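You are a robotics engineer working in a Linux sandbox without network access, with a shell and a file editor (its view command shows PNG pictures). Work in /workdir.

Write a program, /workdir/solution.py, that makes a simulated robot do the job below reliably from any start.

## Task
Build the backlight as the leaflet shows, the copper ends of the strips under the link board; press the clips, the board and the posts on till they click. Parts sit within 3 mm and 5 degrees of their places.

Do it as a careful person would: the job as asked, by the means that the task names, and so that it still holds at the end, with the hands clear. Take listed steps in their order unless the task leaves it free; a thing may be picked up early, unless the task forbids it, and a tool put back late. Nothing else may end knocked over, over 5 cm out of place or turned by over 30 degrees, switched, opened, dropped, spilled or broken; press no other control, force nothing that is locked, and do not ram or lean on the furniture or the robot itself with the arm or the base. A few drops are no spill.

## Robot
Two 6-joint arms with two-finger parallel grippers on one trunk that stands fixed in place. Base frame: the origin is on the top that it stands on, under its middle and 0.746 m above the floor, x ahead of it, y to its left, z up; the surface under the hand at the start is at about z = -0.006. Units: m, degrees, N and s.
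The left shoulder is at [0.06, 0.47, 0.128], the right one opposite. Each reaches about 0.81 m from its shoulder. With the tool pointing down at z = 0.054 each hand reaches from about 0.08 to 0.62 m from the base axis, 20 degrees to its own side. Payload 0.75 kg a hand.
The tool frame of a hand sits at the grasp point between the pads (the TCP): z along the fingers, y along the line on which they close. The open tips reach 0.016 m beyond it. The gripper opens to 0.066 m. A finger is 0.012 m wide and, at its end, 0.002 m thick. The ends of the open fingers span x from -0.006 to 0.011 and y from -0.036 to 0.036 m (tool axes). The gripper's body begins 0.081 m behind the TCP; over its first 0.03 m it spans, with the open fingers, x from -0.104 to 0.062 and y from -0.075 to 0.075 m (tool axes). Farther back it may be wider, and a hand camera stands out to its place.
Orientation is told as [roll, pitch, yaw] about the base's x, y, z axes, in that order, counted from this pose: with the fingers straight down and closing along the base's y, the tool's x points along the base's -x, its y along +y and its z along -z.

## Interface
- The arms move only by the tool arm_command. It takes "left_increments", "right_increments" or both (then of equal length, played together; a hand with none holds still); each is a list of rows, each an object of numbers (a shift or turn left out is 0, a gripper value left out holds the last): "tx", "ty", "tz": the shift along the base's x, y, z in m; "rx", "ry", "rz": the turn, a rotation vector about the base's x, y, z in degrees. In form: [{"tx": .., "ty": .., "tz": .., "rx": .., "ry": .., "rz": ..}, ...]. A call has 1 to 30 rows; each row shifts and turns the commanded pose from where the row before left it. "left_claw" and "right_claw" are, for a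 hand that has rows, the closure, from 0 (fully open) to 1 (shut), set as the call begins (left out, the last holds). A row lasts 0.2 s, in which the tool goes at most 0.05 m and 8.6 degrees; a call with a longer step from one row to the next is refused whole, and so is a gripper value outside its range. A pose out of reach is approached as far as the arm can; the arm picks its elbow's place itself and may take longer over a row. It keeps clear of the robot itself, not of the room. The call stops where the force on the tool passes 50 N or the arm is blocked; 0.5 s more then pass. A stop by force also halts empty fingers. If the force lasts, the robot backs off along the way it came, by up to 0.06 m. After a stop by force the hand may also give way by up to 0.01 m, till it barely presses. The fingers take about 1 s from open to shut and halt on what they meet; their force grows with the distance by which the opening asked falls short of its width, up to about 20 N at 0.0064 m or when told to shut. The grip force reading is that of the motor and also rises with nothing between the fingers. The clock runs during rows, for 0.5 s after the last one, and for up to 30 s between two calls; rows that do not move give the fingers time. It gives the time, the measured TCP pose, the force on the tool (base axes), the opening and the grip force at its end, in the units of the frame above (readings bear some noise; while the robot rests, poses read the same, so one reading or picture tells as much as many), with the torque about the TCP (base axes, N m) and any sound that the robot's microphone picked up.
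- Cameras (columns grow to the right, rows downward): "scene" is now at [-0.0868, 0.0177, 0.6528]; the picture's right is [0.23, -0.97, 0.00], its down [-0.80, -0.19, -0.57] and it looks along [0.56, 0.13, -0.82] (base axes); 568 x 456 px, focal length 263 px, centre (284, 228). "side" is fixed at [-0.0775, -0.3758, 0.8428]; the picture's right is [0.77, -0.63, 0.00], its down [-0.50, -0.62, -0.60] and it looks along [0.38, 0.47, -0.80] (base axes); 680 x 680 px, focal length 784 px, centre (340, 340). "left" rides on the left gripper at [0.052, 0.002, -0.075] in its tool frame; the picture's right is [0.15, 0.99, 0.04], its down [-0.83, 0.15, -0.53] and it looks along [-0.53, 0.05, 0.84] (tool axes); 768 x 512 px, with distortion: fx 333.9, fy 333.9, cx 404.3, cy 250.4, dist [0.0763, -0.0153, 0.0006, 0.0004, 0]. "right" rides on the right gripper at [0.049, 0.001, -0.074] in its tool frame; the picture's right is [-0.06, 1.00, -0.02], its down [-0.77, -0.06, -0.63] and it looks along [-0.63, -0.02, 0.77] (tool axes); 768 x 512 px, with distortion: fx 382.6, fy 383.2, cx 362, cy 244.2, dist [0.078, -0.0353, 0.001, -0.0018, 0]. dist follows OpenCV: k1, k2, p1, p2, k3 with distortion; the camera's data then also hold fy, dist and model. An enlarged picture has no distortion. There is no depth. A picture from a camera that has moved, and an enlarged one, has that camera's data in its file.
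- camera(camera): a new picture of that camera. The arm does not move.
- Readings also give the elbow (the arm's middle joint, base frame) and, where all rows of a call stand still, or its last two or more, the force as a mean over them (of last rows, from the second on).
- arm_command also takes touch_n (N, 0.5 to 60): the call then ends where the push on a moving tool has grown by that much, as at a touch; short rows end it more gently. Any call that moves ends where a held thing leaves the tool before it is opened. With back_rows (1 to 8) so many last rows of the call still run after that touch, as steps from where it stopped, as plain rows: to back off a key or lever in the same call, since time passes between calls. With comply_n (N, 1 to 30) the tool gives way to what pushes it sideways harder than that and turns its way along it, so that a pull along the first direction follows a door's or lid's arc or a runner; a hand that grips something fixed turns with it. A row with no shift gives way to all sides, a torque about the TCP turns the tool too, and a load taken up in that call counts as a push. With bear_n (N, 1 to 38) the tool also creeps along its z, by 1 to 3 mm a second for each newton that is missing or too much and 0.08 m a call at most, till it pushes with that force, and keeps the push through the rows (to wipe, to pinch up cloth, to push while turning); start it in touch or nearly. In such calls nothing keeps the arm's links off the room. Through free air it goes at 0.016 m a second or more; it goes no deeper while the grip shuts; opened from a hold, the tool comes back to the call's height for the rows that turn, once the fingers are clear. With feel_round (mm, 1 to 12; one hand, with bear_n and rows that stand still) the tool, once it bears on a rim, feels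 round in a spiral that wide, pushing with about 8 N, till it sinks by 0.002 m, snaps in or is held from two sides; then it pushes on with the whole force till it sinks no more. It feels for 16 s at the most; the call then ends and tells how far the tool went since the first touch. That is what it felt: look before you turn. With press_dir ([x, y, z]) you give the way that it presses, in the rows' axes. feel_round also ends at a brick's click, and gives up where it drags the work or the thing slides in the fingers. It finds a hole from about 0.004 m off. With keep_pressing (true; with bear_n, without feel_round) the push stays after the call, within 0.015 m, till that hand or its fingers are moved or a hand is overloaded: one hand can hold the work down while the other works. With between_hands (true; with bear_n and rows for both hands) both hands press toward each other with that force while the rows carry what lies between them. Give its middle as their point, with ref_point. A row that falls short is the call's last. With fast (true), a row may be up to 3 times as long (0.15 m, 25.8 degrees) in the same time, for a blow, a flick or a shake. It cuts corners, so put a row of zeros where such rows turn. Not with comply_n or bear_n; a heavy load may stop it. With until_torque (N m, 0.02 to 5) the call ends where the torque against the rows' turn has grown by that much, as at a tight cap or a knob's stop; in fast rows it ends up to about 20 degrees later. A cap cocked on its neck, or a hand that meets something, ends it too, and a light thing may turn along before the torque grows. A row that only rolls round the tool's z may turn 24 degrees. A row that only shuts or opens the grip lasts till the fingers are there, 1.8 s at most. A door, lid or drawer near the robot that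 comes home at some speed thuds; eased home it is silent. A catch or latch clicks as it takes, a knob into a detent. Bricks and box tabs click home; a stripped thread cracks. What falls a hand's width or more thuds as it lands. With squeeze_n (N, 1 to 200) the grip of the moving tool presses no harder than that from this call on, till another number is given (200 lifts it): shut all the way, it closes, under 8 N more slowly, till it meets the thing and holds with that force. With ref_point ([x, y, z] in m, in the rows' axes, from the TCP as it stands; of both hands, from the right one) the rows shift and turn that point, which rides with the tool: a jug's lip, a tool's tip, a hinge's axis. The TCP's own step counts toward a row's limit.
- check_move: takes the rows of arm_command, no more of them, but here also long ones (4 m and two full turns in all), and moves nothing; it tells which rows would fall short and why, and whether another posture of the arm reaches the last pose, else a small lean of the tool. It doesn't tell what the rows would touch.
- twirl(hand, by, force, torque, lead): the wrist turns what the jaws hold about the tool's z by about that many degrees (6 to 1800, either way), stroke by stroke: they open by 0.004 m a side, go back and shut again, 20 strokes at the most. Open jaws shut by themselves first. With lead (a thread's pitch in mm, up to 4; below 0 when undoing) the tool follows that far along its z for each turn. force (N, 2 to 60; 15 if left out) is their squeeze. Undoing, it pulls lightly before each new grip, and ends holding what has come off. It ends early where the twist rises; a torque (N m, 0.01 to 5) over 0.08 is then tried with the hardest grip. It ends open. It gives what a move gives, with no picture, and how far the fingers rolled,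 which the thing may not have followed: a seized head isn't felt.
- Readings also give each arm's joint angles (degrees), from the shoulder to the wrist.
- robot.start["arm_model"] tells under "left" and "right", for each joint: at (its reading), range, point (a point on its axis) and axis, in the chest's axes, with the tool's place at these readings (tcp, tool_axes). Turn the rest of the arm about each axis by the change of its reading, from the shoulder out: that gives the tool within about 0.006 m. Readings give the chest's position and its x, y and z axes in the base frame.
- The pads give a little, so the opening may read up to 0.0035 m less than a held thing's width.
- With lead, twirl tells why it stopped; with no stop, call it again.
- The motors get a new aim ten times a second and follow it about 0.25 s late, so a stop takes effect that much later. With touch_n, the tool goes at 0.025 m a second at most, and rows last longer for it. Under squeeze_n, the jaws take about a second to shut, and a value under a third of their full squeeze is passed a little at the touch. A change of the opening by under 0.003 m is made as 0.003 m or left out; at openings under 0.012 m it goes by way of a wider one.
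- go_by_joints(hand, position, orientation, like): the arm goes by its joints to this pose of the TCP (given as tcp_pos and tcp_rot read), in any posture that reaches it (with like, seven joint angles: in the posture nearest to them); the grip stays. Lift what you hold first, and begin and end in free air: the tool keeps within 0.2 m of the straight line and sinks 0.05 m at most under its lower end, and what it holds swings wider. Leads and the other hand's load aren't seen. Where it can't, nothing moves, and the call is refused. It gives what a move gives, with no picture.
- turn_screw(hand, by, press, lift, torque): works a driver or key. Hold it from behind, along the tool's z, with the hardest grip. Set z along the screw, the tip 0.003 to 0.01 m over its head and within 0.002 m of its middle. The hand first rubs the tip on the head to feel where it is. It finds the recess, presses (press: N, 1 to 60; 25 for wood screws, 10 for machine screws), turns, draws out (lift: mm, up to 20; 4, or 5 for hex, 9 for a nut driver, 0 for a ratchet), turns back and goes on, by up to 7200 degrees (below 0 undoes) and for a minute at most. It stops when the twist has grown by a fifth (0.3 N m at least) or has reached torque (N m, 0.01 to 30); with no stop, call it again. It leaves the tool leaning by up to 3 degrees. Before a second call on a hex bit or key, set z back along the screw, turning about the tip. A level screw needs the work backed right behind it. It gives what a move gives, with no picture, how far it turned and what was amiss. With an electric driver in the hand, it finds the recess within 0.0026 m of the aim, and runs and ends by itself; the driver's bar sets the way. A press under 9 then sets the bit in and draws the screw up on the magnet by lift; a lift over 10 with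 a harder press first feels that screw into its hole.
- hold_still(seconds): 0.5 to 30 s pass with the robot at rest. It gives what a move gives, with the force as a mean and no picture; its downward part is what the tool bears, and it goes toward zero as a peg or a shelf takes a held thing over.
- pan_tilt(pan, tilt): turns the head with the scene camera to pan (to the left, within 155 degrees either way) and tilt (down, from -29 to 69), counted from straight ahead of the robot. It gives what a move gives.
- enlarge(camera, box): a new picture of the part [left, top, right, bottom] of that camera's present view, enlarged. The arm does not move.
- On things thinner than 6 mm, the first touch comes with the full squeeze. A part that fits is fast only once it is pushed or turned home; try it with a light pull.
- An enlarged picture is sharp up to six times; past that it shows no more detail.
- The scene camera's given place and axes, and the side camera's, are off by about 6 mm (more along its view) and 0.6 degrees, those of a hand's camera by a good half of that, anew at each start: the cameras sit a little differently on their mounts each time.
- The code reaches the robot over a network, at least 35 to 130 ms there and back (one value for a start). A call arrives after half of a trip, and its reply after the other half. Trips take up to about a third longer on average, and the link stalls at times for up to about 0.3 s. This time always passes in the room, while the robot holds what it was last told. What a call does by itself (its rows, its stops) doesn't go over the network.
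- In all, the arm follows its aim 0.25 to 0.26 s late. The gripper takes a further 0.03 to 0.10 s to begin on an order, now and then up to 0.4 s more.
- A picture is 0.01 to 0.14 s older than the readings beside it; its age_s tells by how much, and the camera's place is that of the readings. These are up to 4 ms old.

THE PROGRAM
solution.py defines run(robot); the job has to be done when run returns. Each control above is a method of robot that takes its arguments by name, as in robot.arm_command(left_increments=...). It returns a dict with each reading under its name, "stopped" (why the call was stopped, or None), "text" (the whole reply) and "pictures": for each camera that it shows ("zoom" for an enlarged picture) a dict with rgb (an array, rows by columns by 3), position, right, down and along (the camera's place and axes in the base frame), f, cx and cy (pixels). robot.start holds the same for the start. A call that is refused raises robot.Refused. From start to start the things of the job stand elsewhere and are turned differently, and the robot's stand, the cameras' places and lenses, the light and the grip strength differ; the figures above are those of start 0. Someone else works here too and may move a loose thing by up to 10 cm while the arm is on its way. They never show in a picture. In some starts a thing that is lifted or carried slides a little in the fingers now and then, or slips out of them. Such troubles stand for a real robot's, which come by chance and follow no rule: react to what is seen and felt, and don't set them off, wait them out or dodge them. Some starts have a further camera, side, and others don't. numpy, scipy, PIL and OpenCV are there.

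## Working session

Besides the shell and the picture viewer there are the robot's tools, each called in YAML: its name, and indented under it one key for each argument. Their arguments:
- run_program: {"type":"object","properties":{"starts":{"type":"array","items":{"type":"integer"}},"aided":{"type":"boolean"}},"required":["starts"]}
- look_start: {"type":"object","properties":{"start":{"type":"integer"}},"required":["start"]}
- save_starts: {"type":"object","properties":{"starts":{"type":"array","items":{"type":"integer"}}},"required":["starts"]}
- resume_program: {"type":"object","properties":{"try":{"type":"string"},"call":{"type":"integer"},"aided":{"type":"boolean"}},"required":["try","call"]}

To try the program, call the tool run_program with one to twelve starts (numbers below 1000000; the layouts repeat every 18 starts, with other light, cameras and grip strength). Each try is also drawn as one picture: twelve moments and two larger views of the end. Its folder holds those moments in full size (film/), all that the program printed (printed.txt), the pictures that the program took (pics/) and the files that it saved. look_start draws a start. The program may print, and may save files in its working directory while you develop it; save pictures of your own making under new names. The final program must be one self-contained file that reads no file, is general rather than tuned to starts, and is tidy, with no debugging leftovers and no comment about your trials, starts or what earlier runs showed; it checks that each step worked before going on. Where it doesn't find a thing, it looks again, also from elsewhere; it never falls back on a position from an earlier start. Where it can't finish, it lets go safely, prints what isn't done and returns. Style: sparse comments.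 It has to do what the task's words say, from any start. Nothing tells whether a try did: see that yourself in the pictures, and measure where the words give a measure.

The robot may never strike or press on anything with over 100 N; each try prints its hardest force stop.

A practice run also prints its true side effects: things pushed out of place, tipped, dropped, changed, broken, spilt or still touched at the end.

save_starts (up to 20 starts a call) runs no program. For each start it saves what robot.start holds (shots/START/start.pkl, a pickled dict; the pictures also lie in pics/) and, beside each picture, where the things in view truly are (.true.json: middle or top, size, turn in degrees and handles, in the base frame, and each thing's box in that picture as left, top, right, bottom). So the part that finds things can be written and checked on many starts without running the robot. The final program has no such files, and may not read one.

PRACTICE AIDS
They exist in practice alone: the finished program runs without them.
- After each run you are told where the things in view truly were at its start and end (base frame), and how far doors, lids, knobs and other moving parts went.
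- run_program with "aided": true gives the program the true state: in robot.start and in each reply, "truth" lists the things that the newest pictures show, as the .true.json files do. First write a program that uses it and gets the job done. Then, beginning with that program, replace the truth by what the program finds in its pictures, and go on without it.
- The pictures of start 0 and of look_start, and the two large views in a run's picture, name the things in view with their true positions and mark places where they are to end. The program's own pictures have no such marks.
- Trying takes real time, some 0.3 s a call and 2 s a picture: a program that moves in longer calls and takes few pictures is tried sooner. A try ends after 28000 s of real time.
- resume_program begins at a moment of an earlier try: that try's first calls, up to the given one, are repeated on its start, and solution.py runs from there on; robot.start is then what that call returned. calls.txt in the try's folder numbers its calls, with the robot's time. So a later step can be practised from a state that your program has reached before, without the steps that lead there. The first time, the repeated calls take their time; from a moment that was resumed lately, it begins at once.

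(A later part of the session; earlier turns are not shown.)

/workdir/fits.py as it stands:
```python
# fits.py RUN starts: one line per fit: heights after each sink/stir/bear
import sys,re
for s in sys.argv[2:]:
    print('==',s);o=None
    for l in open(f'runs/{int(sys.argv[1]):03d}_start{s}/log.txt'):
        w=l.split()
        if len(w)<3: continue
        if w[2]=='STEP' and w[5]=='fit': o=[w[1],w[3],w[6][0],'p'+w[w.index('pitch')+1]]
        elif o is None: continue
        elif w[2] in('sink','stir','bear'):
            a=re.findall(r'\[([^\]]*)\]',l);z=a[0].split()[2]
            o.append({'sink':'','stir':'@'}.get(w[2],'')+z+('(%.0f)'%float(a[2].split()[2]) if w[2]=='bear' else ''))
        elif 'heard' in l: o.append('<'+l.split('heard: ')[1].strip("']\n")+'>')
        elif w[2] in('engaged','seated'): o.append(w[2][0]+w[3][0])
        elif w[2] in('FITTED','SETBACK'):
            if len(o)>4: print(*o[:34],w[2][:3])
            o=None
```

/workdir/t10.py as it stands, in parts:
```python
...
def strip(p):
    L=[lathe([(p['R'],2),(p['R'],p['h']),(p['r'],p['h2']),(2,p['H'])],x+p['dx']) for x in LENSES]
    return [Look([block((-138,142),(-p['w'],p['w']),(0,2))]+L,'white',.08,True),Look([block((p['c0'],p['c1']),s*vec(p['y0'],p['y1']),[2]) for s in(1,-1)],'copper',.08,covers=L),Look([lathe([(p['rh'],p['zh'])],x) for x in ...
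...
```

run_program:
  starts: [18,19,20,21,22,23,24,25,26,27,28,29]

```text
start 18: the program ran to its end; ended at 1584 s after 968 calls; force stops 1, the hardest at 50 N; side effects: none; picture: runs/012_start18/film.png
truly, at the start (base frame, m): backlight pan middle [0.283, 0.109, 0.008], turned -154.0 degrees; backlight strip middle [0.348, 0.429, 0.012], turned -176.0 degrees; backlight strip middle [0.346, 0.385, 0.012], turned -173.0 degrees; backlight strip middle [0.367, 0.33, 0.012], turned -163.0 degrees; black strip clip middle [0.254, -0.13, 0.006], turned 130.0 degrees; black strip clip middle [0.273, -0.177, 0.006], turned 80.0 degrees; black strip clip middle [0.218, -0.197, 0.006], turned -140.0 degrees; black strip clip middle [0.33, -0.144, 0.006], turned -161.0 degrees; black strip clip middle [0.301, -0.179, 0.006], turned 114.0 degrees; black strip clip middle [0.319, -0.219, 0.006], turned -1.0 degrees; white diffuser post middle [0.363, -0.164, 0.013], turned 87.0 degrees; white diffuser post middle [0.352, -0.193, 0.013], turned -118.0 degrees; white diffuser post middle [0.344, -0.231, 0.013], turned 166.0 degrees; white diffuser post middle [0.431, -0.231, 0.005], turned -23.0 degrees; white diffuser post middle [0.396, -0.193, 0.005], turned 13.0 degrees; green link board middle [0.304, -0.271, 0.01], turned 73.0 degrees
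truly, at the end (base frame, m): backlight pan middle [0.284, 0.111, 0.008], turned -154.0 degrees; backlight strip middle [0.282, 0.11, 0.013], turned -154.0 degrees; backlight strip middle [0.251, 0.173, 0.013], turned -154.0 degrees; backlight strip middle [0.313, 0.047, 0.013], turned -154.0 degrees; black strip clip middle [0.341, 0.139, 0.018], turned 18.0 degrees; black strip clip middle [0.177, 0.137, 0.018], turned -44.0 degrees; black strip clip middle [0.31, 0.202, 0.018], turned -169.0 degrees; black strip clip middle [0.238, 0.011, 0.018], turned 116.0 degrees; black strip clip middle [0.207, 0.074, 0.018], turned 8.0 degrees; black strip clip middle [0.372, 0.076, 0.018], turned -137.0 degrees; white diffuser post middle [0.28, 0.07, 0.017], turned 9.0 degrees; white diffuser post middle [0.288, 0.152, 0.017], turned -88.0 degrees; white diffuser post middle [0.357, 0.108, 0.017], turned 89.0 degrees; white diffuser post middle [0.211, 0.115, 0.017], turned -27.0 degrees; white diffuser post middle [0.204, 0.033, 0.017], turned 84.0 degrees; green link board middle [0.408, 0.172, 0.023], turned 26.0 degrees

start 19: the program ran to its end; ended at 971 s after 546 calls; force stops 0; side effects: none; picture: runs/012_start19/film.png
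truly, at the start (base frame, m): backlight pan middle [0.292, 0.069, 0.006], turned -96.0 degrees; backlight strip middle [0.334, 0.392, 0.011], turned 175.0 degrees; backlight strip middle [0.333, 0.341, 0.011], turned 179.0 degrees; backlight strip middle [0.363, 0.297, 0.011], turned -178.0 degrees; black strip clip middle [0.178, -0.193, 0.004], turned 51.0 degrees; black strip clip middle [0.201, -0.329, 0.004], turned -77.0 degrees; black strip clip middle [0.257, -0.275, 0.004], turned -58.0 degrees; black strip clip middle [0.181, -0.308, 0.004], turned 140.0 degrees; black strip clip middle [0.273, -0.25, 0.004], turned 166.0 degrees; black strip clip middle [0.158, -0.324, 0.004], turned -113.0 degrees; white diffuser post middle [0.198, -0.244, 0.004], turned -77.0 degrees; white diffuser post middle [0.222, -0.184, 0.004], turned -90.0 degrees; white diffuser post middle [0.251, -0.312, 0.004], turned 175.0 degrees; white diffuser post middle [0.281, -0.365, 0.0], turned -64.0 degrees; white diffuser post middle [0.406, -0.33, 0.0], turned -78.0 degrees; green link board middle [0.246, -0.146, 0.001], turned -94.0 degrees
truly, at the end (base frame, m): backlight pan middle [0.291, 0.068, 0.006], turned -95.0 degrees; backlight strip middle [0.291, 0.066, 0.011], turned -95.0 degrees; backlight strip middle [0.224, 0.072, 0.011], turned -95.0 degrees; backlight strip middle [0.358, 0.06, 0.011], turned -95.0 degrees; black strip clip middle [0.216, -0.007, 0.016], turned -88.0 degrees; black strip clip middle [0.297, 0.13, 0.016], turned -109.0 degrees; black strip clip middle [0.283, -0.013, 0.016], turned -138.0 degrees; black strip clip middle [0.364, 0.123, 0.016], turned 44.0 degrees; black strip clip middle [0.351, -0.02, 0.016], turned 100.0 degrees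; black strip clip middle [0.229, 0.136, 0.016], turned -88.0 degrees; white diffuser post middle [0.196, -0.251, 0.004], turned -149.0 degrees; white diffuser post middle [0.225, -0.19, 0.004], turned -4.0 degrees; white diffuser post middle [0.252, -0.321, 0.004], turned -91.0 degrees; white diffuser post middle [0.281, -0.367, 0.0], turned -109.0 degrees; white diffuser post middle [0.406, -0.33, 0.0], turned -78.0 degrees; green link board middle [0.303, 0.201, 0.021], turned 85.0 degrees

start 20: the program ran to its end; ended at 1143 s after 614 calls; force stops 0; side effects: none; picture: runs/012_start20/film.png
truly, at the start (base frame, m): backlight pan middle [0.312, 0.112, 0.01], turned 2.0 degrees; backlight strip middle [0.31, 0.503, 0.016], turned 179.0 degrees; backlight strip middle [0.352, 0.433, 0.016], turned 175.0 degrees; backlight strip middle [0.351, 0.387, 0.016], turned 0.0 degrees; black strip clip middle [0.228, -0.198, 0.009], turned 89.0 degrees; black strip clip middle [0.251, -0.158, 0.009], turned 65.0 degrees; black strip clip middle [0.24, -0.051, 0.005], turned 48.0 degrees; black strip clip middle [0.35, -0.101, 0.009], turned 139.0 degrees; black strip clip middle [0.328, -0.138, 0.009], turned -176.0 degrees; black strip clip middle [0.268, -0.112, 0.009], turned 162.0 degrees; white diffuser post middle [0.305, -0.197, 0.008], turned -180.0 degrees; white diffuser post middle [0.386, -0.131, 0.015], turned -7.0 degrees; white diffuser post middle [0.385, -0.195, 0.015], turned 112.0 degrees; white diffuser post middle [0.428, -0.203, 0.008], turned -70.0 degrees; white diffuser post middle [0.455, -0.094, 0.008], turned -62.0 degrees; green link board middle [0.341, -0.243, 0.01], turned -96.0 degrees
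truly, at the end (base frame, m): backlight pan middle [0.312, 0.111, 0.01], turned 1.0 degrees; backlight strip middle [0.315, 0.049, 0.015], turned 2.0 degrees; backlight strip middle [0.313, 0.173, 0.015], turned 2.0 degrees; backlight strip middle [0.313, 0.111, 0.015], turned 1.0 degrees; black strip clip middle [0.387, 0.113, 0.019], turned 92.0 degrees; black strip clip middle [0.257, 0.048, 0.019], turned -83.0 degrees; black strip clip middle [0.388, 0.051, 0.019], turned -55.0 degrees; black strip clip middle [0.256, 0.11, 0.019], turned 7.0 degrees; black strip clip middle [0.385, 0.174, 0.019], turned -130.0 degrees; black strip clip middle [0.255, 0.171, 0.019], turned 121.0 degrees; white diffuser post middle [0.255, 0.141, 0.018], turned 12.0 degrees; white diffuser post middle [0.405, 0.144, 0.018], turned -7.0 degrees; white diffuser post middle [0.294, 0.08, 0.018], turned 23.0 degrees; white diffuser post middle [0.369, 0.081, 0.018], turned 85.0 degrees; white diffuser post middle [0.33, 0.142, 0.018], turned 34.0 degrees; green link board middle [0.19, 0.108, 0.023], turned 1.0 degrees

start 21: the program ran to its end; ended at 1095 s after 611 calls; force stops 3, the hardest at 59 N; side effects: none; picture: runs/012_start21/film.png
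truly, at the start (base frame, m): backlight pan middle [0.329, 0.098, 0.01], turned -95.0 degrees; backlight strip middle [0.376, 0.408, 0.016], turned -180.0 degrees; backlight strip middle [0.382, 0.366, 0.016], turned 175.0 degrees; backlight strip middle [0.382, 0.331, 0.016], turned 176.0 degrees; black strip clip middle [0.197, -0.186, 0.009], turned -12.0 degrees; black strip clip middle [0.207, -0.108, 0.005], turned 136.0 degrees; black strip clip middle [0.238, -0.192, 0.009], turned -50.0 degrees; black strip clip middle [0.259, -0.104, 0.005], turned 117.0 degrees; black strip clip middle [0.312, -0.123, 0.005], turned 12.0 degrees; black strip clip middle [0.255, -0.277, 0.009], turned -66.0 degrees; white diffuser post middle [0.332, -0.2, 0.015], turned 39.0 degrees; white diffuser post middle [0.226, -0.234, 0.009], turned 169.0 degrees; white diffuser post middle [0.179, -0.271, 0.009], turned 116.0 degrees; white diffuser post middle [0.374, -0.324, 0.009], turned -77.0 degrees; white diffuser post middle [0.485, -0.226, 0.004], turned -116.0 degrees; green link board middle [0.273, -0.322, 0.013], turned 79.0 degrees
truly, at the end (base frame, m): backlight pan middle [0.329, 0.099, 0.01], turned -95.0 degrees; backlight strip middle [0.328, 0.097, 0.015], turned -95.0 degrees; backlight strip middle [0.265, 0.102, 0.015], turned -95.0 degrees; backlight strip middle [0.393, 0.091, 0.015], turned -95.0 degrees; black strip clip middle [0.334, 0.157, 0.02], turned 73.0 degrees; black strip clip middle [0.27, 0.162, 0.02], turned 55.0 degrees; black strip clip middle [0.386, 0.016, 0.02], turned -150.0 degrees; black strip clip middle [0.322, 0.021, 0.02], turned 39.0 degrees; black strip clip middle [0.258, 0.026, 0.02], turned -129.0 degrees; black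 strip clip middle [0.398, 0.151, 0.02], turned -42.0 degrees; white diffuser post middle [0.292, 0.043, 0.018], turned -102.0 degrees; white diffuser post middle [0.366, 0.154, 0.018], turned -169.0 degrees; white diffuser post middle [0.353, -0.001, 0.018], turned 156.0 degrees; white diffuser post middle [0.378, -0.32, 0.009], turned 16.0 degrees; white diffuser post middle [0.359, 0.077, 0.018], turned -93.0 degrees; green link board middle [0.339, 0.225, 0.024], turned 85.0 degrees

start 22: the program ran to its end; ended at 1070 s after 631 calls; force stops 0; side effects: none; picture: runs/012_start22/film.png
truly, at the start (base frame, m): backlight pan middle [0.299, 0.13, 0.009], turned -5.0 degrees; backlight strip middle [0.34, 0.46, 0.014], turned -174.0 degrees; backlight strip middle [0.328, 0.413, 0.014], turned 180.0 degrees; backlight strip middle [0.324, 0.36, 0.014], turned 175.0 degrees; black strip clip middle [0.302, -0.056, 0.003], turned -110.0 degrees; black strip clip middle [0.291, -0.172, 0.007], turned 116.0 degrees; black strip clip middle [0.215, -0.188, 0.007], turned -80.0 degrees; black strip clip middle [0.309, -0.129, 0.007], turned -47.0 degrees; black strip clip middle [0.327, -0.153, 0.007], turned -73.0 degrees; black strip clip middle [0.197, -0.235, 0.007], turned 144.0 degrees; white diffuser post middle [0.258, -0.153, 0.006], turned 178.0 degrees; white diffuser post middle [0.255, -0.049, 0.002], turned -58.0 degrees; white diffuser post middle [0.359, -0.187, 0.013], turned 112.0 degrees; white diffuser post middle [0.205, -0.085, 0.007], turned -7.0 degrees; white diffuser post middle [0.424, -0.185, 0.006], turned 1.0 degrees; green link board middle [0.31, -0.229, 0.011], turned 91.0 degrees
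truly, at the end (base frame, m): backlight pan middle [0.299, 0.131, 0.009], turned -5.0 degrees; backlight strip middle [0.294, 0.064, 0.014], turned -5.0 degrees; backlight strip middle [0.301, 0.131, 0.014], turned -6.0 degrees; backlight strip middle [0.307, 0.197, 0.014], turned -5.0 degrees; black strip clip middle [0.232, 0.07, 0.018], turned 49.0 degrees; black strip clip middle [0.386, 0.19, 0.018], turned 158.0 degrees; black strip clip middle [0.244, 0.203, 0.018], turned 79.0 degrees; black strip clip middle [0.379, 0.123, 0.018], turned -53.0 degrees; black strip clip middle [0.373, 0.056, 0.018], turned -169.0 degrees; black strip clip middle [0.238, 0.137, 0.018], turned -10.0 degrees; white diffuser post middle [0.257, -0.149, 0.006], turned -177.0 degrees; white diffuser post middle [0.255, -0.049, 0.002], turned -58.0 degrees; white diffuser post middle [0.36, -0.185, 0.013], turned 111.0 degrees; white diffuser post middle [0.21, -0.079, 0.007], turned 58.0 degrees; white diffuser post middle [0.428, -0.183, 0.006], turned 6.0 degrees; green link board middle [0.168, 0.143, 0.024], turned -5.0 degrees

start 23: the program ran to its end; ended at 1215 s after 709 calls; force stops 4, the hardest at 59 N; side effects: none; picture: runs/012_start23/film.png
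truly, at the start (base frame, m): backlight pan middle [0.254, 0.057, 0.008], turned -94.0 degrees; backlight strip middle [0.319, 0.386, 0.014], turned 178.0 degrees; backlight strip middle [0.317, 0.341, 0.014], turned 179.0 degrees; backlight strip middle [0.316, 0.296, 0.014], turned 178.0 degrees; black strip clip middle [0.166, -0.197, 0.007], turned -7.0 degrees; black strip clip middle [0.199, -0.222, 0.007], turned -156.0 degrees; black strip clip middle [0.214, -0.278, 0.007], turned -105.0 degrees; black strip clip middle [0.257, -0.285, 0.007], turned 46.0 degrees; black strip clip middle [0.162, -0.286, 0.007], turned -98.0 degrees; black strip clip middle [0.172, -0.227, 0.007], turned -175.0 degrees; white diffuser post middle [0.19, -0.136, 0.002], turned 103.0 degrees; white diffuser post middle [0.229, -0.171, 0.006], turned 131.0 degrees; white diffuser post middle [0.289, -0.253, 0.013], turned -31.0 degrees; white diffuser post middle [0.395, -0.222, 0.002], turned 66.0 degrees; white diffuser post middle [0.291, -0.162, 0.006], turned -99.0 degrees; green link board middle [0.269, -0.327, 0.01], turned 85.0 degrees
truly, at the end (base frame, m): backlight pan middle [0.253, 0.057, 0.008], turned -94.0 degrees; backlight strip middle [0.189, 0.059, 0.013], turned -94.0 degrees; backlight strip middle [0.253, 0.054, 0.013], turned -94.0 degrees; backlight strip middle [0.317, 0.05, 0.013], turned -94.0 degrees; black strip clip middle [0.193, 0.119, 0.018], turned 78.0 degrees; black strip clip middle [0.248, -0.021, 0.018], turned 134.0 degrees; black strip clip middle [0.184, -0.016, 0.018], turned 86.0 degrees; black strip clip middle [0.312, -0.025, 0.018], turned -3.0 degrees; black strip clip middle [0.257, 0.115, 0.018], turned 64.0 degrees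; black strip clip middle [0.321, 0.11, 0.018], turned 92.0 degrees; white diffuser post middle [0.284, 0.035, 0.016], turned 152.0 degrees; white diffuser post middle [0.4, 0.328, 0.022], turned -5.0 degrees; white diffuser post middle [0.278, -0.042, 0.016], turned -112.0 degrees; white diffuser post middle [0.223, 0.078, 0.016], turned 87.0 degrees; white diffuser post middle [0.217, 0.001, 0.016], turned 101.0 degrees; green link board middle [0.262, 0.182, 0.022], turned 86.0 degrees

start 24: the program ran to its end; ended at 1280 s after 692 calls; force stops 0; side effects: none; picture: runs/012_start24/film.png
truly, at the start (base frame, m): backlight pan middle [0.311, 0.097, 0.011], turned -85.0 degrees; backlight strip middle [0.343, 0.457, 0.018], turned -174.0 degrees; backlight strip middle [0.325, 0.41, 0.018], turned -175.0 degrees; backlight strip middle [0.322, 0.356, 0.018], turned 177.0 degrees; black strip clip middle [0.299, -0.194, 0.01], turned -56.0 degrees; black strip clip middle [0.43, -0.314, 0.01], turned 3.0 degrees; black strip clip middle [0.275, -0.097, 0.01], turned 120.0 degrees; black strip clip middle [0.219, -0.109, 0.006], turned -54.0 degrees; black strip clip middle [0.259, -0.225, 0.01], turned 68.0 degrees; black strip clip middle [0.294, -0.279, 0.01], turned 63.0 degrees; white diffuser post middle [0.346, -0.31, 0.009], turned -119.0 degrees; white diffuser post middle [0.336, -0.217, 0.009], turned -176.0 degrees; white diffuser post middle [0.368, -0.201, 0.009], turned 26.0 degrees; white diffuser post middle [0.479, -0.233, 0.005], turned -82.0 degrees; white diffuser post middle [0.331, -0.181, 0.009], turned -122.0 degrees; green link board middle [0.425, -0.222, 0.014], turned 171.0 degrees
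truly, at the end (base frame, m): backlight pan middle [0.31, 0.098, 0.011], turned -85.0 degrees; backlight strip middle [0.31, 0.096, 0.016], turned -85.0 degrees; backlight strip middle [0.25, 0.091, 0.016], turned -85.0 degrees; backlight strip middle [0.372, 0.101, 0.016], turned -85.0 degrees; black strip clip middle [0.377, 0.03, 0.02], turned -142.0 degrees; black strip clip middle [0.306, 0.153, 0.02], turned 37.0 degrees; black strip clip middle [0.245, 0.148, 0.02], turned 34.0 degrees; black strip clip middle [0.317, 0.024, 0.02], turned -140.0 degrees; black strip clip middle [0.367, 0.158, 0.02], turned 117.0 degrees; black strip clip middle [0.256, 0.019, 0.02], turned -83.0 degrees; white diffuser post middle [0.278, 0.114, 0.019], turned -92.0 degrees; white diffuser post middle [0.285, 0.04, 0.019], turned 86.0 degrees; white diffuser post middle [0.336, 0.156, 0.019], turned -73.0 degrees; white diffuser post middle [0.342, 0.082, 0.019], turned 130.0 degrees; white diffuser post middle [0.349, 0.009, 0.019], turned 163.0 degrees; green link board middle [0.3, 0.218, 0.024], turned 95.0 degrees

start 25: the program ran to its end; ended at 1016 s after 592 calls; force stops 1, the hardest at 50 N; side effects: none; picture: runs/012_start25/film.png
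truly, at the start (base frame, m): backlight pan middle [0.311, 0.089, 0.009], turned 176.0 degrees; backlight strip middle [0.332, 0.416, 0.014], turned -11.0 degrees; backlight strip middle [0.342, 0.375, 0.014], turned -10.0 degrees; backlight strip middle [0.314, 0.301, 0.014], turned 173.0 degrees; black strip clip middle [0.355, -0.185, 0.007], turned 138.0 degrees; black strip clip middle [0.264, -0.208, 0.007], turned -49.0 degrees; black strip clip middle [0.294, -0.092, 0.003], turned 29.0 degrees; black strip clip middle [0.26, -0.095, 0.003], turned -65.0 degrees; black strip clip middle [0.361, -0.127, 0.007], turned -41.0 degrees; black strip clip middle [0.319, -0.25, 0.007], turned 52.0 degrees; white diffuser post middle [0.356, -0.24, 0.006], turned -54.0 degrees; white diffuser post middle [0.385, -0.156, 0.014], turned 117.0 degrees; white diffuser post middle [0.265, -0.247, 0.006], turned -158.0 degrees; white diffuser post middle [0.23, -0.295, 0.002], turned -104.0 degrees; white diffuser post middle [0.411, -0.127, 0.006], turned -31.0 degrees; green link board middle [0.421, -0.251, 0.008], turned 115.0 degrees
truly, at the end (base frame, m): backlight pan middle [0.311, 0.089, 0.009], turned 177.0 degrees; backlight strip middle [0.309, 0.089, 0.014], turned 177.0 degrees; backlight strip middle [0.313, 0.159, 0.014], turned 176.0 degrees; backlight strip middle [0.305, 0.02, 0.014], turned 177.0 degrees; black strip clip middle [0.37, 0.015, 0.019], turned 30.0 degrees; black strip clip middle [0.374, 0.085, 0.019], turned -98.0 degrees; black strip clip middle [0.226, 0.094, 0.019], turned 116.0 degrees; black strip clip middle [0.222, 0.024, 0.019], turned 144.0 degrees; black strip clip middle [0.231, 0.164, 0.019], turned 92.0 degrees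; black strip clip middle [0.378, 0.155, 0.019], turned -5.0 degrees; white diffuser post middle [0.356, -0.24, 0.006], turned -54.0 degrees; white diffuser post middle [0.385, -0.156, 0.014], turned 117.0 degrees; white diffuser post middle [0.265, -0.247, 0.006], turned -158.0 degrees; white diffuser post middle [0.23, -0.295, 0.002], turned -104.0 degrees; white diffuser post middle [0.411, -0.127, 0.006], turned -31.0 degrees; green link board middle [0.448, 0.081, 0.024], turned -3.0 degrees

start 26: the program ran to its end; ended at 477 s after 296 calls; force stops 0; side effects: none; picture: runs/012_start26/film.png
truly, at the start (base frame, m): backlight pan middle [0.31, 0.085, 0.004], turned -94.0 degrees; backlight strip middle [0.395, 0.43, 0.01], turned 165.0 degrees; backlight strip middle [0.376, 0.377, 0.01], turned 169.0 degrees; backlight strip middle [0.39, 0.324, 0.01], turned 177.0 degrees; black strip clip middle [0.265, -0.194, 0.002], turned -5.0 degrees; black strip clip middle [0.252, -0.17, 0.002], turned 49.0 degrees; black strip clip middle [0.356, -0.171, 0.002], turned 82.0 degrees; black strip clip middle [0.332, -0.206, 0.002], turned -167.0 degrees; black strip clip middle [0.217, -0.235, 0.002], turned 113.0 degrees; black strip clip middle [0.302, -0.221, 0.002], turned 174.0 degrees; white diffuser post middle [0.238, -0.107, -0.002], turned -20.0 degrees; white diffuser post middle [0.318, -0.145, 0.002], turned -83.0 degrees; white diffuser post middle [0.228, -0.279, 0.002], turned -121.0 degrees; white diffuser post middle [0.441, -0.16, 0.002], turned 82.0 degrees; white diffuser post middle [0.463, -0.126, -0.002], turned -41.0 degrees; green link board middle [0.328, -0.265, 0.006], turned 73.0 degrees
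truly, at the end (base frame, m): backlight pan middle [0.31, 0.085, 0.004], turned -94.0 degrees; backlight strip middle [0.242, 0.088, 0.009], turned -94.0 degrees; backlight strip middle [0.376, 0.078, 0.009], turned -94.0 degrees; backlight strip middle [0.309, 0.083, 0.009], turned -94.0 degrees; black strip clip middle [0.265, -0.194, 0.002], turned -5.0 degrees; black strip clip middle [0.252, -0.17, 0.002], turned 49.0 degrees; black strip clip middle [0.237, 0.008, 0.014], turned -72.0 degrees; black strip clip middle [0.332, -0.206, 0.002], turned -167.0 degrees; black strip clip middle [0.304, 0.004, 0.014], turned 34.0 degrees; black strip clip middle [0.302, -0.221, 0.002], turned 174.0 degrees; white diffuser post middle [0.238, -0.107, -0.002], turned -20.0 degrees; white diffuser post middle [0.317, -0.145, 0.002], turned -84.0 degrees; white diffuser post middle [0.228, -0.276, 0.002], turned 76.0 degrees; white diffuser post middle [0.444, -0.161, 0.002], turned -15.0 degrees; white diffuser post middle [0.463, -0.126, -0.002], turned -41.0 degrees; green link board middle [0.328, -0.265, 0.006], turned 73.0 degrees

start 27: the program ran to its end; ended at 1479 s after 828 calls; force stops 0; side effects: none; picture: runs/012_start27/film.png
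truly, at the start (base frame, m): backlight pan middle [0.349, 0.131, 0.009], turned -81.0 degrees; backlight strip middle [0.318, 0.472, 0.015], turned -174.0 degrees; backlight strip middle [0.34, 0.426, 0.015], turned -172.0 degrees; backlight strip middle [0.339, 0.363, 0.015], turned -179.0 degrees; black strip clip middle [0.315, -0.135, 0.007], turned 179.0 degrees; black strip clip middle [0.363, -0.224, 0.007], turned -151.0 degrees; black strip clip middle [0.3, -0.242, 0.007], turned 77.0 degrees; black strip clip middle [0.367, -0.146, 0.007], turned 7.0 degrees; black strip clip middle [0.343, -0.166, 0.007], turned 135.0 degrees; black strip clip middle [0.261, -0.081, 0.003], turned -142.0 degrees; white diffuser post middle [0.39, -0.196, 0.007], turned 107.0 degrees; white diffuser post middle [0.418, -0.171, 0.014], turned -147.0 degrees; white diffuser post middle [0.289, -0.155, 0.007], turned 5.0 degrees; white diffuser post middle [0.354, -0.286, 0.007], turned -29.0 degrees; white diffuser post middle [0.289, -0.217, 0.007], turned -59.0 degrees; green link board middle [0.397, -0.248, 0.012], turned 104.0 degrees
truly, at the end (base frame, m): backlight pan middle [0.344, 0.13, 0.009], turned -81.0 degrees; backlight strip middle [0.345, 0.128, 0.015], turned -81.0 degrees; backlight strip middle [0.414, 0.14, 0.015], turned -81.0 degrees; backlight strip middle [0.276, 0.117, 0.015], turned -81.0 degrees; black strip clip middle [0.358, 0.047, 0.02], turned 96.0 degrees; black strip clip middle [0.426, 0.058, 0.02], turned 108.0 degrees; black strip clip middle [0.334, 0.193, 0.02], turned 110.0 degrees; black strip clip middle [0.289, 0.036, 0.02], turned -73.0 degrees; black strip clip middle [0.266, 0.182, 0.02], turned -124.0 degrees;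 black strip clip middle [0.403, 0.204, 0.02], turned -147.0 degrees; white diffuser post middle [0.32, 0.062, 0.018], turned 51.0 degrees; white diffuser post middle [0.395, 0.032, 0.018], turned 111.0 degrees; white diffuser post middle [0.369, 0.198, 0.018], turned 157.0 degrees; white diffuser post middle [0.307, 0.146, 0.018], turned -45.0 degrees; white diffuser post middle [0.382, 0.115, 0.018], turned 150.0 degrees; green link board middle [0.323, 0.266, 0.024], turned 99.0 degrees

start 28: the program ran to its end; ended at 1284 s after 729 calls; force stops 0; side effects: none; picture: runs/012_start28/film.png
truly, at the start (base frame, m): backlight pan middle [0.35, 0.153, 0.012], turned -85.0 degrees; backlight strip middle [0.341, 0.505, 0.018], turned 170.0 degrees; backlight strip middle [0.343, 0.44, 0.018], turned 177.0 degrees; backlight strip middle [0.344, 0.388, 0.018], turned 178.0 degrees; black strip clip middle [0.307, -0.065, 0.011], turned -139.0 degrees; black strip clip middle [0.383, -0.088, 0.011], turned -87.0 degrees; black strip clip middle [0.3, -0.183, 0.011], turned 74.0 degrees; black strip clip middle [0.284, -0.206, 0.011], turned -78.0 degrees; black strip clip middle [0.364, -0.119, 0.011], turned 120.0 degrees; black strip clip middle [0.356, -0.15, 0.011], turned 146.0 degrees; white diffuser post middle [0.419, -0.049, 0.017], turned 63.0 degrees; white diffuser post middle [0.39, -0.133, 0.01], turned 112.0 degrees; white diffuser post middle [0.327, -0.092, 0.01], turned 151.0 degrees; white diffuser post middle [0.359, -0.238, 0.01], turned 113.0 degrees; white diffuser post middle [0.431, -0.085, 0.01], turned 148.0 degrees; green link board middle [0.411, -0.216, 0.014], turned 92.0 degrees
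truly, at the end (base frame, m): backlight pan middle [0.279, 0.154, 0.012], turned -86.0 degrees; backlight strip middle [0.344, 0.156, 0.017], turned -86.0 degrees; backlight strip middle [0.279, 0.153, 0.017], turned -86.0 degrees; backlight strip middle [0.215, 0.149, 0.017], turned -86.0 degrees; black strip clip middle [0.348, 0.081, 0.021], turned -77.0 degrees; black strip clip middle [0.339, 0.217, 0.021], turned -36.0 degrees; black strip clip middle [0.284, 0.077, 0.021], turned -10.0 degrees; black strip clip middle [0.275, 0.213, 0.021], turned 15.0 degrees; black strip clip middle [0.22, 0.073, 0.021], turned -27.0 degrees; black strip clip middle [0.211, 0.209, 0.021], turned -60.0 degrees; white diffuser post middle [0.307, 0.215, 0.02], turned -171.0 degrees; white diffuser post middle [0.317, 0.059, 0.02], turned -82.0 degrees; white diffuser post middle [0.246, 0.172, 0.02], turned 121.0 degrees; white diffuser post middle [0.354, -0.237, 0.01], turned 112.0 degrees; white diffuser post middle [0.251, 0.094, 0.02], turned -139.0 degrees; green link board middle [0.271, 0.281, 0.025], turned 93.0 degrees

start 29: the program ran to its end; ended at 1138 s after 645 calls; force stops 0; side effects: none; picture: runs/012_start29/film.png
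truly, at the start (base frame, m): backlight pan middle [0.287, 0.001, 0.005], turned -89.0 degrees; backlight strip middle [0.324, 0.353, 0.011], turned 178.0 degrees; backlight strip middle [0.345, 0.288, 0.011], turned 175.0 degrees; backlight strip middle [0.333, 0.25, 0.011], turned 175.0 degrees; black strip clip middle [0.165, -0.318, 0.004], turned 2.0 degrees; black strip clip middle [0.201, -0.207, 0.004], turned -67.0 degrees; black strip clip middle [0.189, -0.195, 0.004], turned -172.0 degrees; black strip clip middle [0.289, -0.21, 0.004], turned 165.0 degrees; black strip clip middle [0.2, -0.236, 0.004], turned -43.0 degrees; black strip clip middle [0.222, -0.267, 0.004], turned -107.0 degrees; white diffuser post middle [0.265, -0.23, 0.004], turned 73.0 degrees; white diffuser post middle [0.3, -0.286, 0.011], turned -2.0 degrees; white diffuser post middle [0.231, -0.202, 0.004], turned -94.0 degrees; white diffuser post middle [0.398, -0.263, 0.004], turned 75.0 degrees; white diffuser post middle [0.227, -0.409, 0.0], turned 160.0 degrees; green link board middle [0.287, -0.339, 0.008], turned -92.0 degrees
truly, at the end (base frame, m): backlight pan middle [0.287, 0.001, 0.005], turned -89.0 degrees; backlight strip middle [0.35, 0.0, 0.011], turned -89.0 degrees; backlight strip middle [0.223, -0.003, 0.011], turned -89.0 degrees; backlight strip middle [0.287, -0.001, 0.011], turned -89.0 degrees; black strip clip middle [0.224, -0.077, 0.015], turned -118.0 degrees; black strip clip middle [0.286, 0.059, 0.015], turned -180.0 degrees; black strip clip middle [0.35, 0.06, 0.015], turned -128.0 degrees; black strip clip middle [0.222, 0.058, 0.015], turned 31.0 degrees; black strip clip middle [0.352, -0.076, 0.015], turned -107.0 degrees;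 black strip clip middle [0.288, -0.076, 0.015], turned 147.0 degrees; white diffuser post middle [0.256, -0.058, 0.013], turned 73.0 degrees; white diffuser post middle [0.255, 0.02, 0.013], turned 150.0 degrees; white diffuser post middle [0.32, -0.095, 0.013], turned 99.0 degrees; white diffuser post middle [0.318, 0.059, 0.013], turned -177.0 degrees; green link board middle [0.285, 0.126, 0.019], turned -89.0 degrees; screen cloth middle [0.305, 0.487, 0.012], its own corners [[0.241, 0.547, -0.006], [0.239, 0.465, -0.006], [0.274, 0.41, -0.006], [0.303, 0.526, 0.034]], 19% lying open
```

```bash
cd /workdir && cat > sb.py <<'EOF'
# sb.py RUN [starts]: outcome and setbacks
import sys,glob,re,itertools
for d in sorted(glob.glob(f'runs/{int(sys.argv[1]):03d}_start*'),key=lambda d:int(d.split('start')[1])):
    s=d.split('start')[1]
    if sys.argv[2:] and s not in sys.argv[2:]: continue
    L=open(d+'/log.txt').read().split('\n')
    print('==',s,'L%d'%(int(s)%18),' '.join(open(d+'/printed.txt').read().split())[:150])
    S=[(l.split()[1],re.sub(r"\(the readings.*|\['.*",'',l.split('SETBACK')[1]).strip()[:110]+'@'+''.join(re.findall(r"'(\w+)'\]",l))) for l in L if 'SETBACK' in l]
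    for k,g in itertools.groupby(S,key=lambda x:x[1]): print('   ',','.join(x[0] for x in g),k)
    for l in L:
        if 'heard' in l and 'snap' not in l: print('    ',l[:100])
EOF
python3 sb.py 12
```

```text
== 18 L0 xxxxxxxxxxxxxxx
    205 stopped in row 1 (right hand): the force on the tool passed its limit at 50 N@bear
    256 the clip does not click@secure
    613,639,668,694,720 the post does not click@secure
== 19 L1 Not fitted: 1 x board, 5 x post, because the board does not click. xxxxxxxxxo.....
    334,347,361,403 the fingers cannot get at the board@take
    482,501,523,545 the board does not click@secure
== 20 L2 xxxxxxxxxxxxxxx
== 21 L3 Not fitted: 1 x post, because stopped in row 12 (left hand): the force on the tool passed its limit at 56 N (the readings are from after the stop); th
    485,498 the fingers cannot get at the post@take
    545 stopped in row 26 (left hand): the force on the tool passed its limit at 59 N@travel
    558 the fingers cannot get at the post@take
    566 stopped in row 29 (left hand): the force on the tool passed its limit at 54 N@travel
    575,584,593,602 the post is not where it was seen@inspect
    610 stopped in row 12 (left hand): the force on the tool passed its limit at 56 N@travel
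== 22 L4 Not fitted: 1 x board, 5 x post, because the board does not click. xxxxxxxxxo.....
    490,509,529,548,569,590,610,630 the board does not click@secure
== 23 L5 Not fitted: 1 x post, because the post is not where it was seen. xxxxxxxxxx.xxxx
    429,438 the post is not where it was seen@inspect
    575 stopped in row 4 (right hand): the force on the tool passed its limit at 50 N@bear
    648 the post is not where it was seen@inspect
    656 stopped in row 11 (left hand): the force on the tool passed its limit at 59 N@travel
    665 the post is not where it was seen@inspect
    673 stopped in row 12 (left hand): the force on the tool passed its limit at 50 N@travel
    681 stopped in row 11 (left hand): the force on the tool passed its limit at 51 N@travel
    690,699,708 the post is not where it was seen@inspect
== 24 L6 xxxxxxxxxxxxxxx
    620 the post is not where it was seen@inspect
== 25 L7 Not fitted: 1 x board, 5 x post, because the board does not click. xxxxxxxxxo.....
    197 the fingers cannot get at the clip@take
    438,455,476 the board does not click@secure
    505 stopped in row 4 (left hand): the force on the tool passed its limit at 50 N@bear
    531,548,565,591 the board does not click@secure
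== 26 L8 Not fitted: 4 x clip, 1 x board, 5 x post, because the clip is not where it was seen. xxx...xx.......
    171,180,189,198,232,241,250,259,268,277,286,295 the clip is not where it was seen@inspect
== 27 L9 xxxxxxxxxxxxxxx
    39,45 the pan is not where it was@sight
    609 the post does not click@secure
== 28 L10 Not fitted: 1 x post, because the fingers cannot get at the post. xxxxxxxxxxxx.xx
    11,50,56 the pan is not where it was@sight
    141,150,159,223,233 the clip is not where it was seen@inspect
    531,681 the fingers cannot get at the post@take
    690 the post is not where it was seen@inspect
    696,701,706,711,716 no hand can bring a post to its seat@choose
    728 the fingers cannot get at the post@take
== 29 L11 xxxxxxxxxxxxxxx
    137,173 the clip is not where it was seen@inspect
    311 the fingers cannot get at the clip@take
    320 the clip is not where it was seen@inspect
```

```bash
cd /workdir && sed -i "s/w\[5\]=='fit'/w[5] in('fit','secure')/" fits.py && python3 fits.py 12 18 19 20 21 22 23 24 25 27 28 29 | grep -E "==|board" | sed "s/', 'stops so far[^>]*//" | cut -c1-170; python3 fits.py 12 18 27 | grep -v strip | sed "s/', 'stops so far[^>]*//"| cut -c1-170
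```

```text
== 18
535 board l p0 9.0 5.5 2.2 2.1 eT 2.1(5) 1.7(10) <snap> 0.4(15) 0.6(1) FIT
== 19
447 board l p3 8.2 2.6 2.1 eT 2.1(10) 2.0(12) 2.0(15) 1.8(19) 1.7(25) 2.2(2) FIT
466 board - p0 sT 0.1 -2.2(1) -6.8(3) -6.5(-0) SET
488 board - p0 sT 0.4 -1.9(2) -7.5(7) -7.4(-1) SET
507 board - p0 sT -0.6 -2.4(2) -7.4(3) -7.5(-2) SET
529 board - p0 sT 2.7 0.4 -2.8(2) -7.0(3) -7.0(-1) SET
== 20
373 board l p0 7.3 1.9 1.6 eT 1.5(9) 1.5(11) 1.4(14) <snap> 0.5(19) 0.4(0) FIT
== 21
344 board l p0 7.1 3.2 1.8 eT 1.8(10) 1.7(12) 1.7(17) <snap> 0.5(20) 0.5(1) FIT
== 22
453 board l p0 7.5 2.4 2.2 eT 2.2(11) 2.2(13) 2.2(16) 2.2(18) 2.1(23) 2.3(3) FIT
478 board - p0 sT -0.8 -2.1(2) -6.3(3) -6.3(-2) SET
496 board - p0 sT -0.5 -2.0(3) -7.6(1) -7.7(-2) SET
515 board - p0 sT -0.4 -2.8(1) -8.5(3) -8.4(-1) SET
535 board - p0 sT 1.2 -0.4(1) -5.6(1) -5.7(-2) SET
554 board - p0 sT -0.4 -3.5(0) -8.7(3) -8.5(0) SET
575 board - p0 sT -0.4 -2.4(2) -7.4(2) -7.4(-1) SET
596 board - p0 sT -0.9 -2.4(1) -7.5(2) -7.9(-1) SET
616 board - p0 sT -1.1 -3.3(2) -8.3(2) -8.2(-2) SET
== 23
342 board l p-1 8.6 3.8 2.0 eT 2.0(11) 1.9(13) 1.8(16) 1.7(19) <snap> 0.9(23) 0.8(-3) FIT
== 24
336 board l p0 7.2 2.6 1.5 eT 1.5(7) <snap> 0.4(10) 0.4(0) FIT
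== 25
396 board l p-16 9.5 5.9 1.9 1.9 eT 1.7(8) 1.7(13) 1.6(17) 1.1(22) -0.9(21) -0.2(3) FIT
417 board - p0 sT -5.1 -8.8(3) -9.0(14) -9.0(15) -9.1(18) -9.2(26) -9.4(27) -9.4(33) -9.6(44) -8.2(1) SET
444 board - p0 sT 4.4 SET
461 board - p0 sT 5.0 SET
482 board - p0 sT -0.3 -7.0(0) -8.5(12) -8.5(16) -8.5(21) -8.6(28) -8.7(30) -8.8(36) -8.8(42) SET
511 board - p0 sT 2.9 -1.0 -4.4(1) -8.9(12) -7.9(-0) SET
537 board - p0 sT 4.3 SET
554 board - p0 sT 6.1 SET
571 board - p0 sT 0.7 -2.5(2) -8.5(9) -8.4(-0) SET
== 27
475 board l p0 7.4 3.4 1.7 eT 1.7(8) 1.6(14) 1.4(17) <snap> 0.3(18) 0.5(1) FIT
== 28
460 board l p0 6.7 2.2 1.8 eT <snap> 1.2(5) 1.0(2) FIT
== 29
422 board l p0 8.3 5.4 3.0 2.9 @2.9 2.9 @2.8 2.8 eT 2.8(8) 2.8(10) 2.6(15) <snap> 1.4(16) 1.5(1) FIT
== 18
136 clip r p0 6.1 0.8 eT 0.7(8) 0.6(12) 0.6(16) 0.4(22) -0.4(23) -0.2(0) FIT
152 clip - p0 sT 1.6 1.6 1.5(4) 1.5(9) 1.4(15) 1.4(18) 1.1(24) <snap> 0.5(31) 0.4(0) FIT
179 clip r p0 7.1 6.6 @3.5 1.8 1.1 eT 0.9(4) 0.7(12) 0.6(14) 0.6(21) -1.4(25) SET
212 clip r p0 5.0 4.3 @2.2 -0.6 eT -1.2(4) -1.2(10) -1.2(18) -1.2(20) -1.1(26) 2.9(-0) FIT
239 clip - p0 sT 4.9 SET
263 clip - p0 sT 2.1 2.1 2.0(7) 2.0(12) 1.9(15) 1.8(21) 1.7(25) <snap> 0.8(30) 1.0(2) FIT
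290 clip r p16 4.2 1.2 eT 1.0(9) 1.0(12) 1.0(15) 0.9(20) -0.9(24) -1.0(2) FIT
318 clip - p0 sT 1.6 1.6 1.6(10) 1.5(13) 1.4(17) 1.4(22) <snap> 0.4(25) 0.5(2) FIT
362 clip l p0 4.9 0.4 eT 0.0(3) -0.4(10) -0.7(14) -0.9(17) -1.4(22) -0.4(1) FIT
383 clip - p0 sT 1.5 1.5(7) 1.4(10) 1.3(16) 1.2(19) 1.1(24) <snap> 0.2(24) 0.5(0) FIT
424 clip l p0 7.5 4.8 2.8 2.1 eT 1.8(7) 1.7(11) 1.3(16) 1.2(18) 1.1(23) 1.7(0) FIT
442 clip - p0 sT 1.5 1.5 1.4(5) 1.2(13) 1.4(14) 1.3(20) <snap> 0.1(23) 0.4(2) FIT
472 clip l p14 5.8 2.2 0.3 eT 0.2(6) -0.2(12) -0.5(16) -0.9(20) -1.1(27) -0.6(2) FIT
490 clip - p0 sT 2.3 2.3 2.3(6) 2.2(10) 2.1(16) 1.9(20) 1.9(22) <snap> 0.8(27) 1.1(-0) FIT
535 board l p0 9.0 5.5 2.2 2.1 eT 2.1(5) 1.7(10) <snap> 0.4(15) 0.6(1) FIT
572 post r p0 3.9 1.2 eT 1.1(9) 1.1(13) 1.1(16) 1.0(20) -4.2(21) -4.2(3) FIT
591 post - p0 sT 3.7 3.5(8) 3.2(12) 3.1(16) 3.0(20) 2.8(24) 2.5(28) 2.5(36) 2.3(39) 2.3(44) 3.3(1) SET
620 post - p0 sT 3.9 3.5(8) 3.2(10) 3.1(14) 2.6(18) 2.1(21) 1.6(30) 1.5(37) 1.4(38) 3.0(2) SET
645 post - p0 sT 3.6 3.5(8) 3.3(13) 3.2(15) 2.3(18) 2.1(27) 2.0(29) 1.9(32) 1.7(42) 1.6(44) 3.3(1) SET
674 post - p0 sT 3.6 3.4(10) 3.3(11) 3.1(16) 2.5(22) 2.3(26) 2.1(29) 2.0(33) 1.9(42) 1.9(43) 3.8(2) SET
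700 post - p0 sT 3.3 3.3(5) 3.0(10) 3.0(16) 2.6(19) 2.0(21) 1.8(27) 1.6(35) 1.6(36) 1.4(41) 2.8(1) SET
726 post - p0 sT 3.7 3.4 3.4(10) 3.1(12) 3.0(17) 2.7(19) 2.0(25) 1.7(31) 1.6(37) 1.5(40) <snap> 1.0(40) 1.7(4) FIT
760 post r p16 6.6 4.5 2.2 2.2 eT 1.8(9) 1.7(12) 1.7(15) 1.7(20) -0.2(21) 0.4(-1) FIT
780 post - p0 sT 3.8 3.3(8) 3.3(12) 3.1(17) 2.9(23) <snap> 1.8(24) 1.9(3) FIT
819 post l p0 6.0 1.1 eT 0.6(5) 0.2(12) 0.0(16) -1.7(20) -1.7(25) -1.4(2) FIT
836 post - p0 sT 3.5 3.3(8) 3.1(10) 2.8(18) 2.6(20) <snap> 1.5(23) 1.8(1) FIT
875 post l p0 7.0 3.7 0.9 eT 0.8(9) 0.7(13) 0.6(15) 0.6(18) -0.6(21) -0.1(2) FIT
893 post - p0 sT 3.8 3.8(6) 3.5(10) 3.3(15) 3.0(19) 2.7(25) <snap> 1.9(30) 3.1(-1) FIT
931 post l p0 5.1 1.3 eT 1.1(7) 1.0(12) 0.9(16) 0.9(20) 0.1(23) 0.5(3) FIT
947 post - p0 sT 3.1 2.9 2.9(8) 2.8(11) 2.6(14) 2.5(18) 2.4(26) <snap> 1.3(28) 1.9(3) FIT
== 27
153 clip r p0 5.4 1.6 eT 1.5(9) 1.5(16) 1.4(19) 0.8(22) <snap> -4.4(22) -4.4(6) FIT
178 clip r p16 4.4 2.1 0.5 eT 0.4(9) 0.3(11) 0.3(14) 0.2(18) 0.1(23) 0.4(0) FIT
204 clip - p0 sT 2.5 2.2(7) 2.0(14) 2.2(19) 2.0(21) <snap> 0.9(24) 1.5(-2) FIT
245 clip l p0 4.4 1.3 eT 1.2(8) 1.1(13) 1.0(19) 0.9(22) 0.5(25) 1.2(4) FIT
265 clip - p0 sT 1.1 0.4(5) 0.2(10) -0.0(16) -0.1(20) -0.1(24) <snap> -1.2(27) -0.7(-0) FIT
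307 clip l p0 6.1 2.0 0.6 eT 0.5(9) 0.4(11) 0.3(16) 0.1(20) <snap> -1.1(22) -0.9(3) FIT
352 clip l p0 5.7 0.4 eT 0.3(9) 0.2(15) 0.1(17) -0.0(22) -0.8(23) -0.3(3) FIT
369 clip - p0 sT 1.9 1.9 1.8(7) 1.7(10) 1.7(15) 1.6(19) 1.1(22) <snap> -0.1(28) 0.9(1) FIT
408 clip l p0 6.9 4.8 1.3 eT 0.1(9) 0.0(11) -0.1(17) -0.3(19) -5.0(24) -4.6(3) FIT
433 clip - p0 sT 0.9 0.9(6) 0.8(11) 0.6(16) 0.5(20) 0.3(28) <snap> -0.3(33) 0.2(-1) FIT
475 board l p0 7.4 3.4 1.7 eT 1.7(8) 1.6(14) 1.4(17) <snap> 0.3(18) 0.5(1) FIT
518 post l p0 5.6 3.0 1.6 1.0 eT 0.6(7) 0.5(10) 0.4(15) 0.3(19) -1.2(20) -0.8(3) FIT
540 post - p0 sT 2.4 2.2 2.1(5) 1.9(11) 1.7(17) 1.6(20) 1.3(25) <snap> 0.4(26) 1.9(-0) FIT
568 post r p15 6.7 5.3 4.5 @3.1 2.3 eT 2.2(8) 2.2(11) 2.1(13) 1.9(18) -0.3(21) -0.1(2) FIT
597 post - p0 sT 4.3 SET
615 post - p0 sT 2.7 2.1 1.8(7) 1.6(14) 1.5(16) 1.2(22) 1.0(26) <snap> 0.1(30) 0.7(3) FIT
662 post l p0 6.1 1.9 0.6 eT 0.6(7) 0.4(13) 0.4(16) 0.2(21) -0.8(22) -0.2(1) FIT
679 post - p0 sT 2.4 2.4 2.2(9) 2.2(10) 1.8(16) 1.8(22) <snap> 0.5(26) 1.0(2) FIT
723 post l p0 5.4 1.5 eT 1.2(8) 0.9(14) 0.7(16) 0.4(20) -0.3(22) 0.6(4) FIT
746 post - p0 sT 2.7 2.6 2.5(6) 2.0(12) 1.8(17) 1.6(22) 1.5(24) <snap> 0.3(26) 1.6(-1) FIT
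786 post l p0 6.2 0.9 eT -1.4(3) -1.9(13) -1.7(16) -2.8(18) -3.3(22) -3.0(4) FIT
806 post - p0 sT 2.6 2.2 2.0(10) 1.7(14) 1.5(15) 1.3(19) 1.1(25) <snap> -0.0(27) 0.5(2) FIT
```

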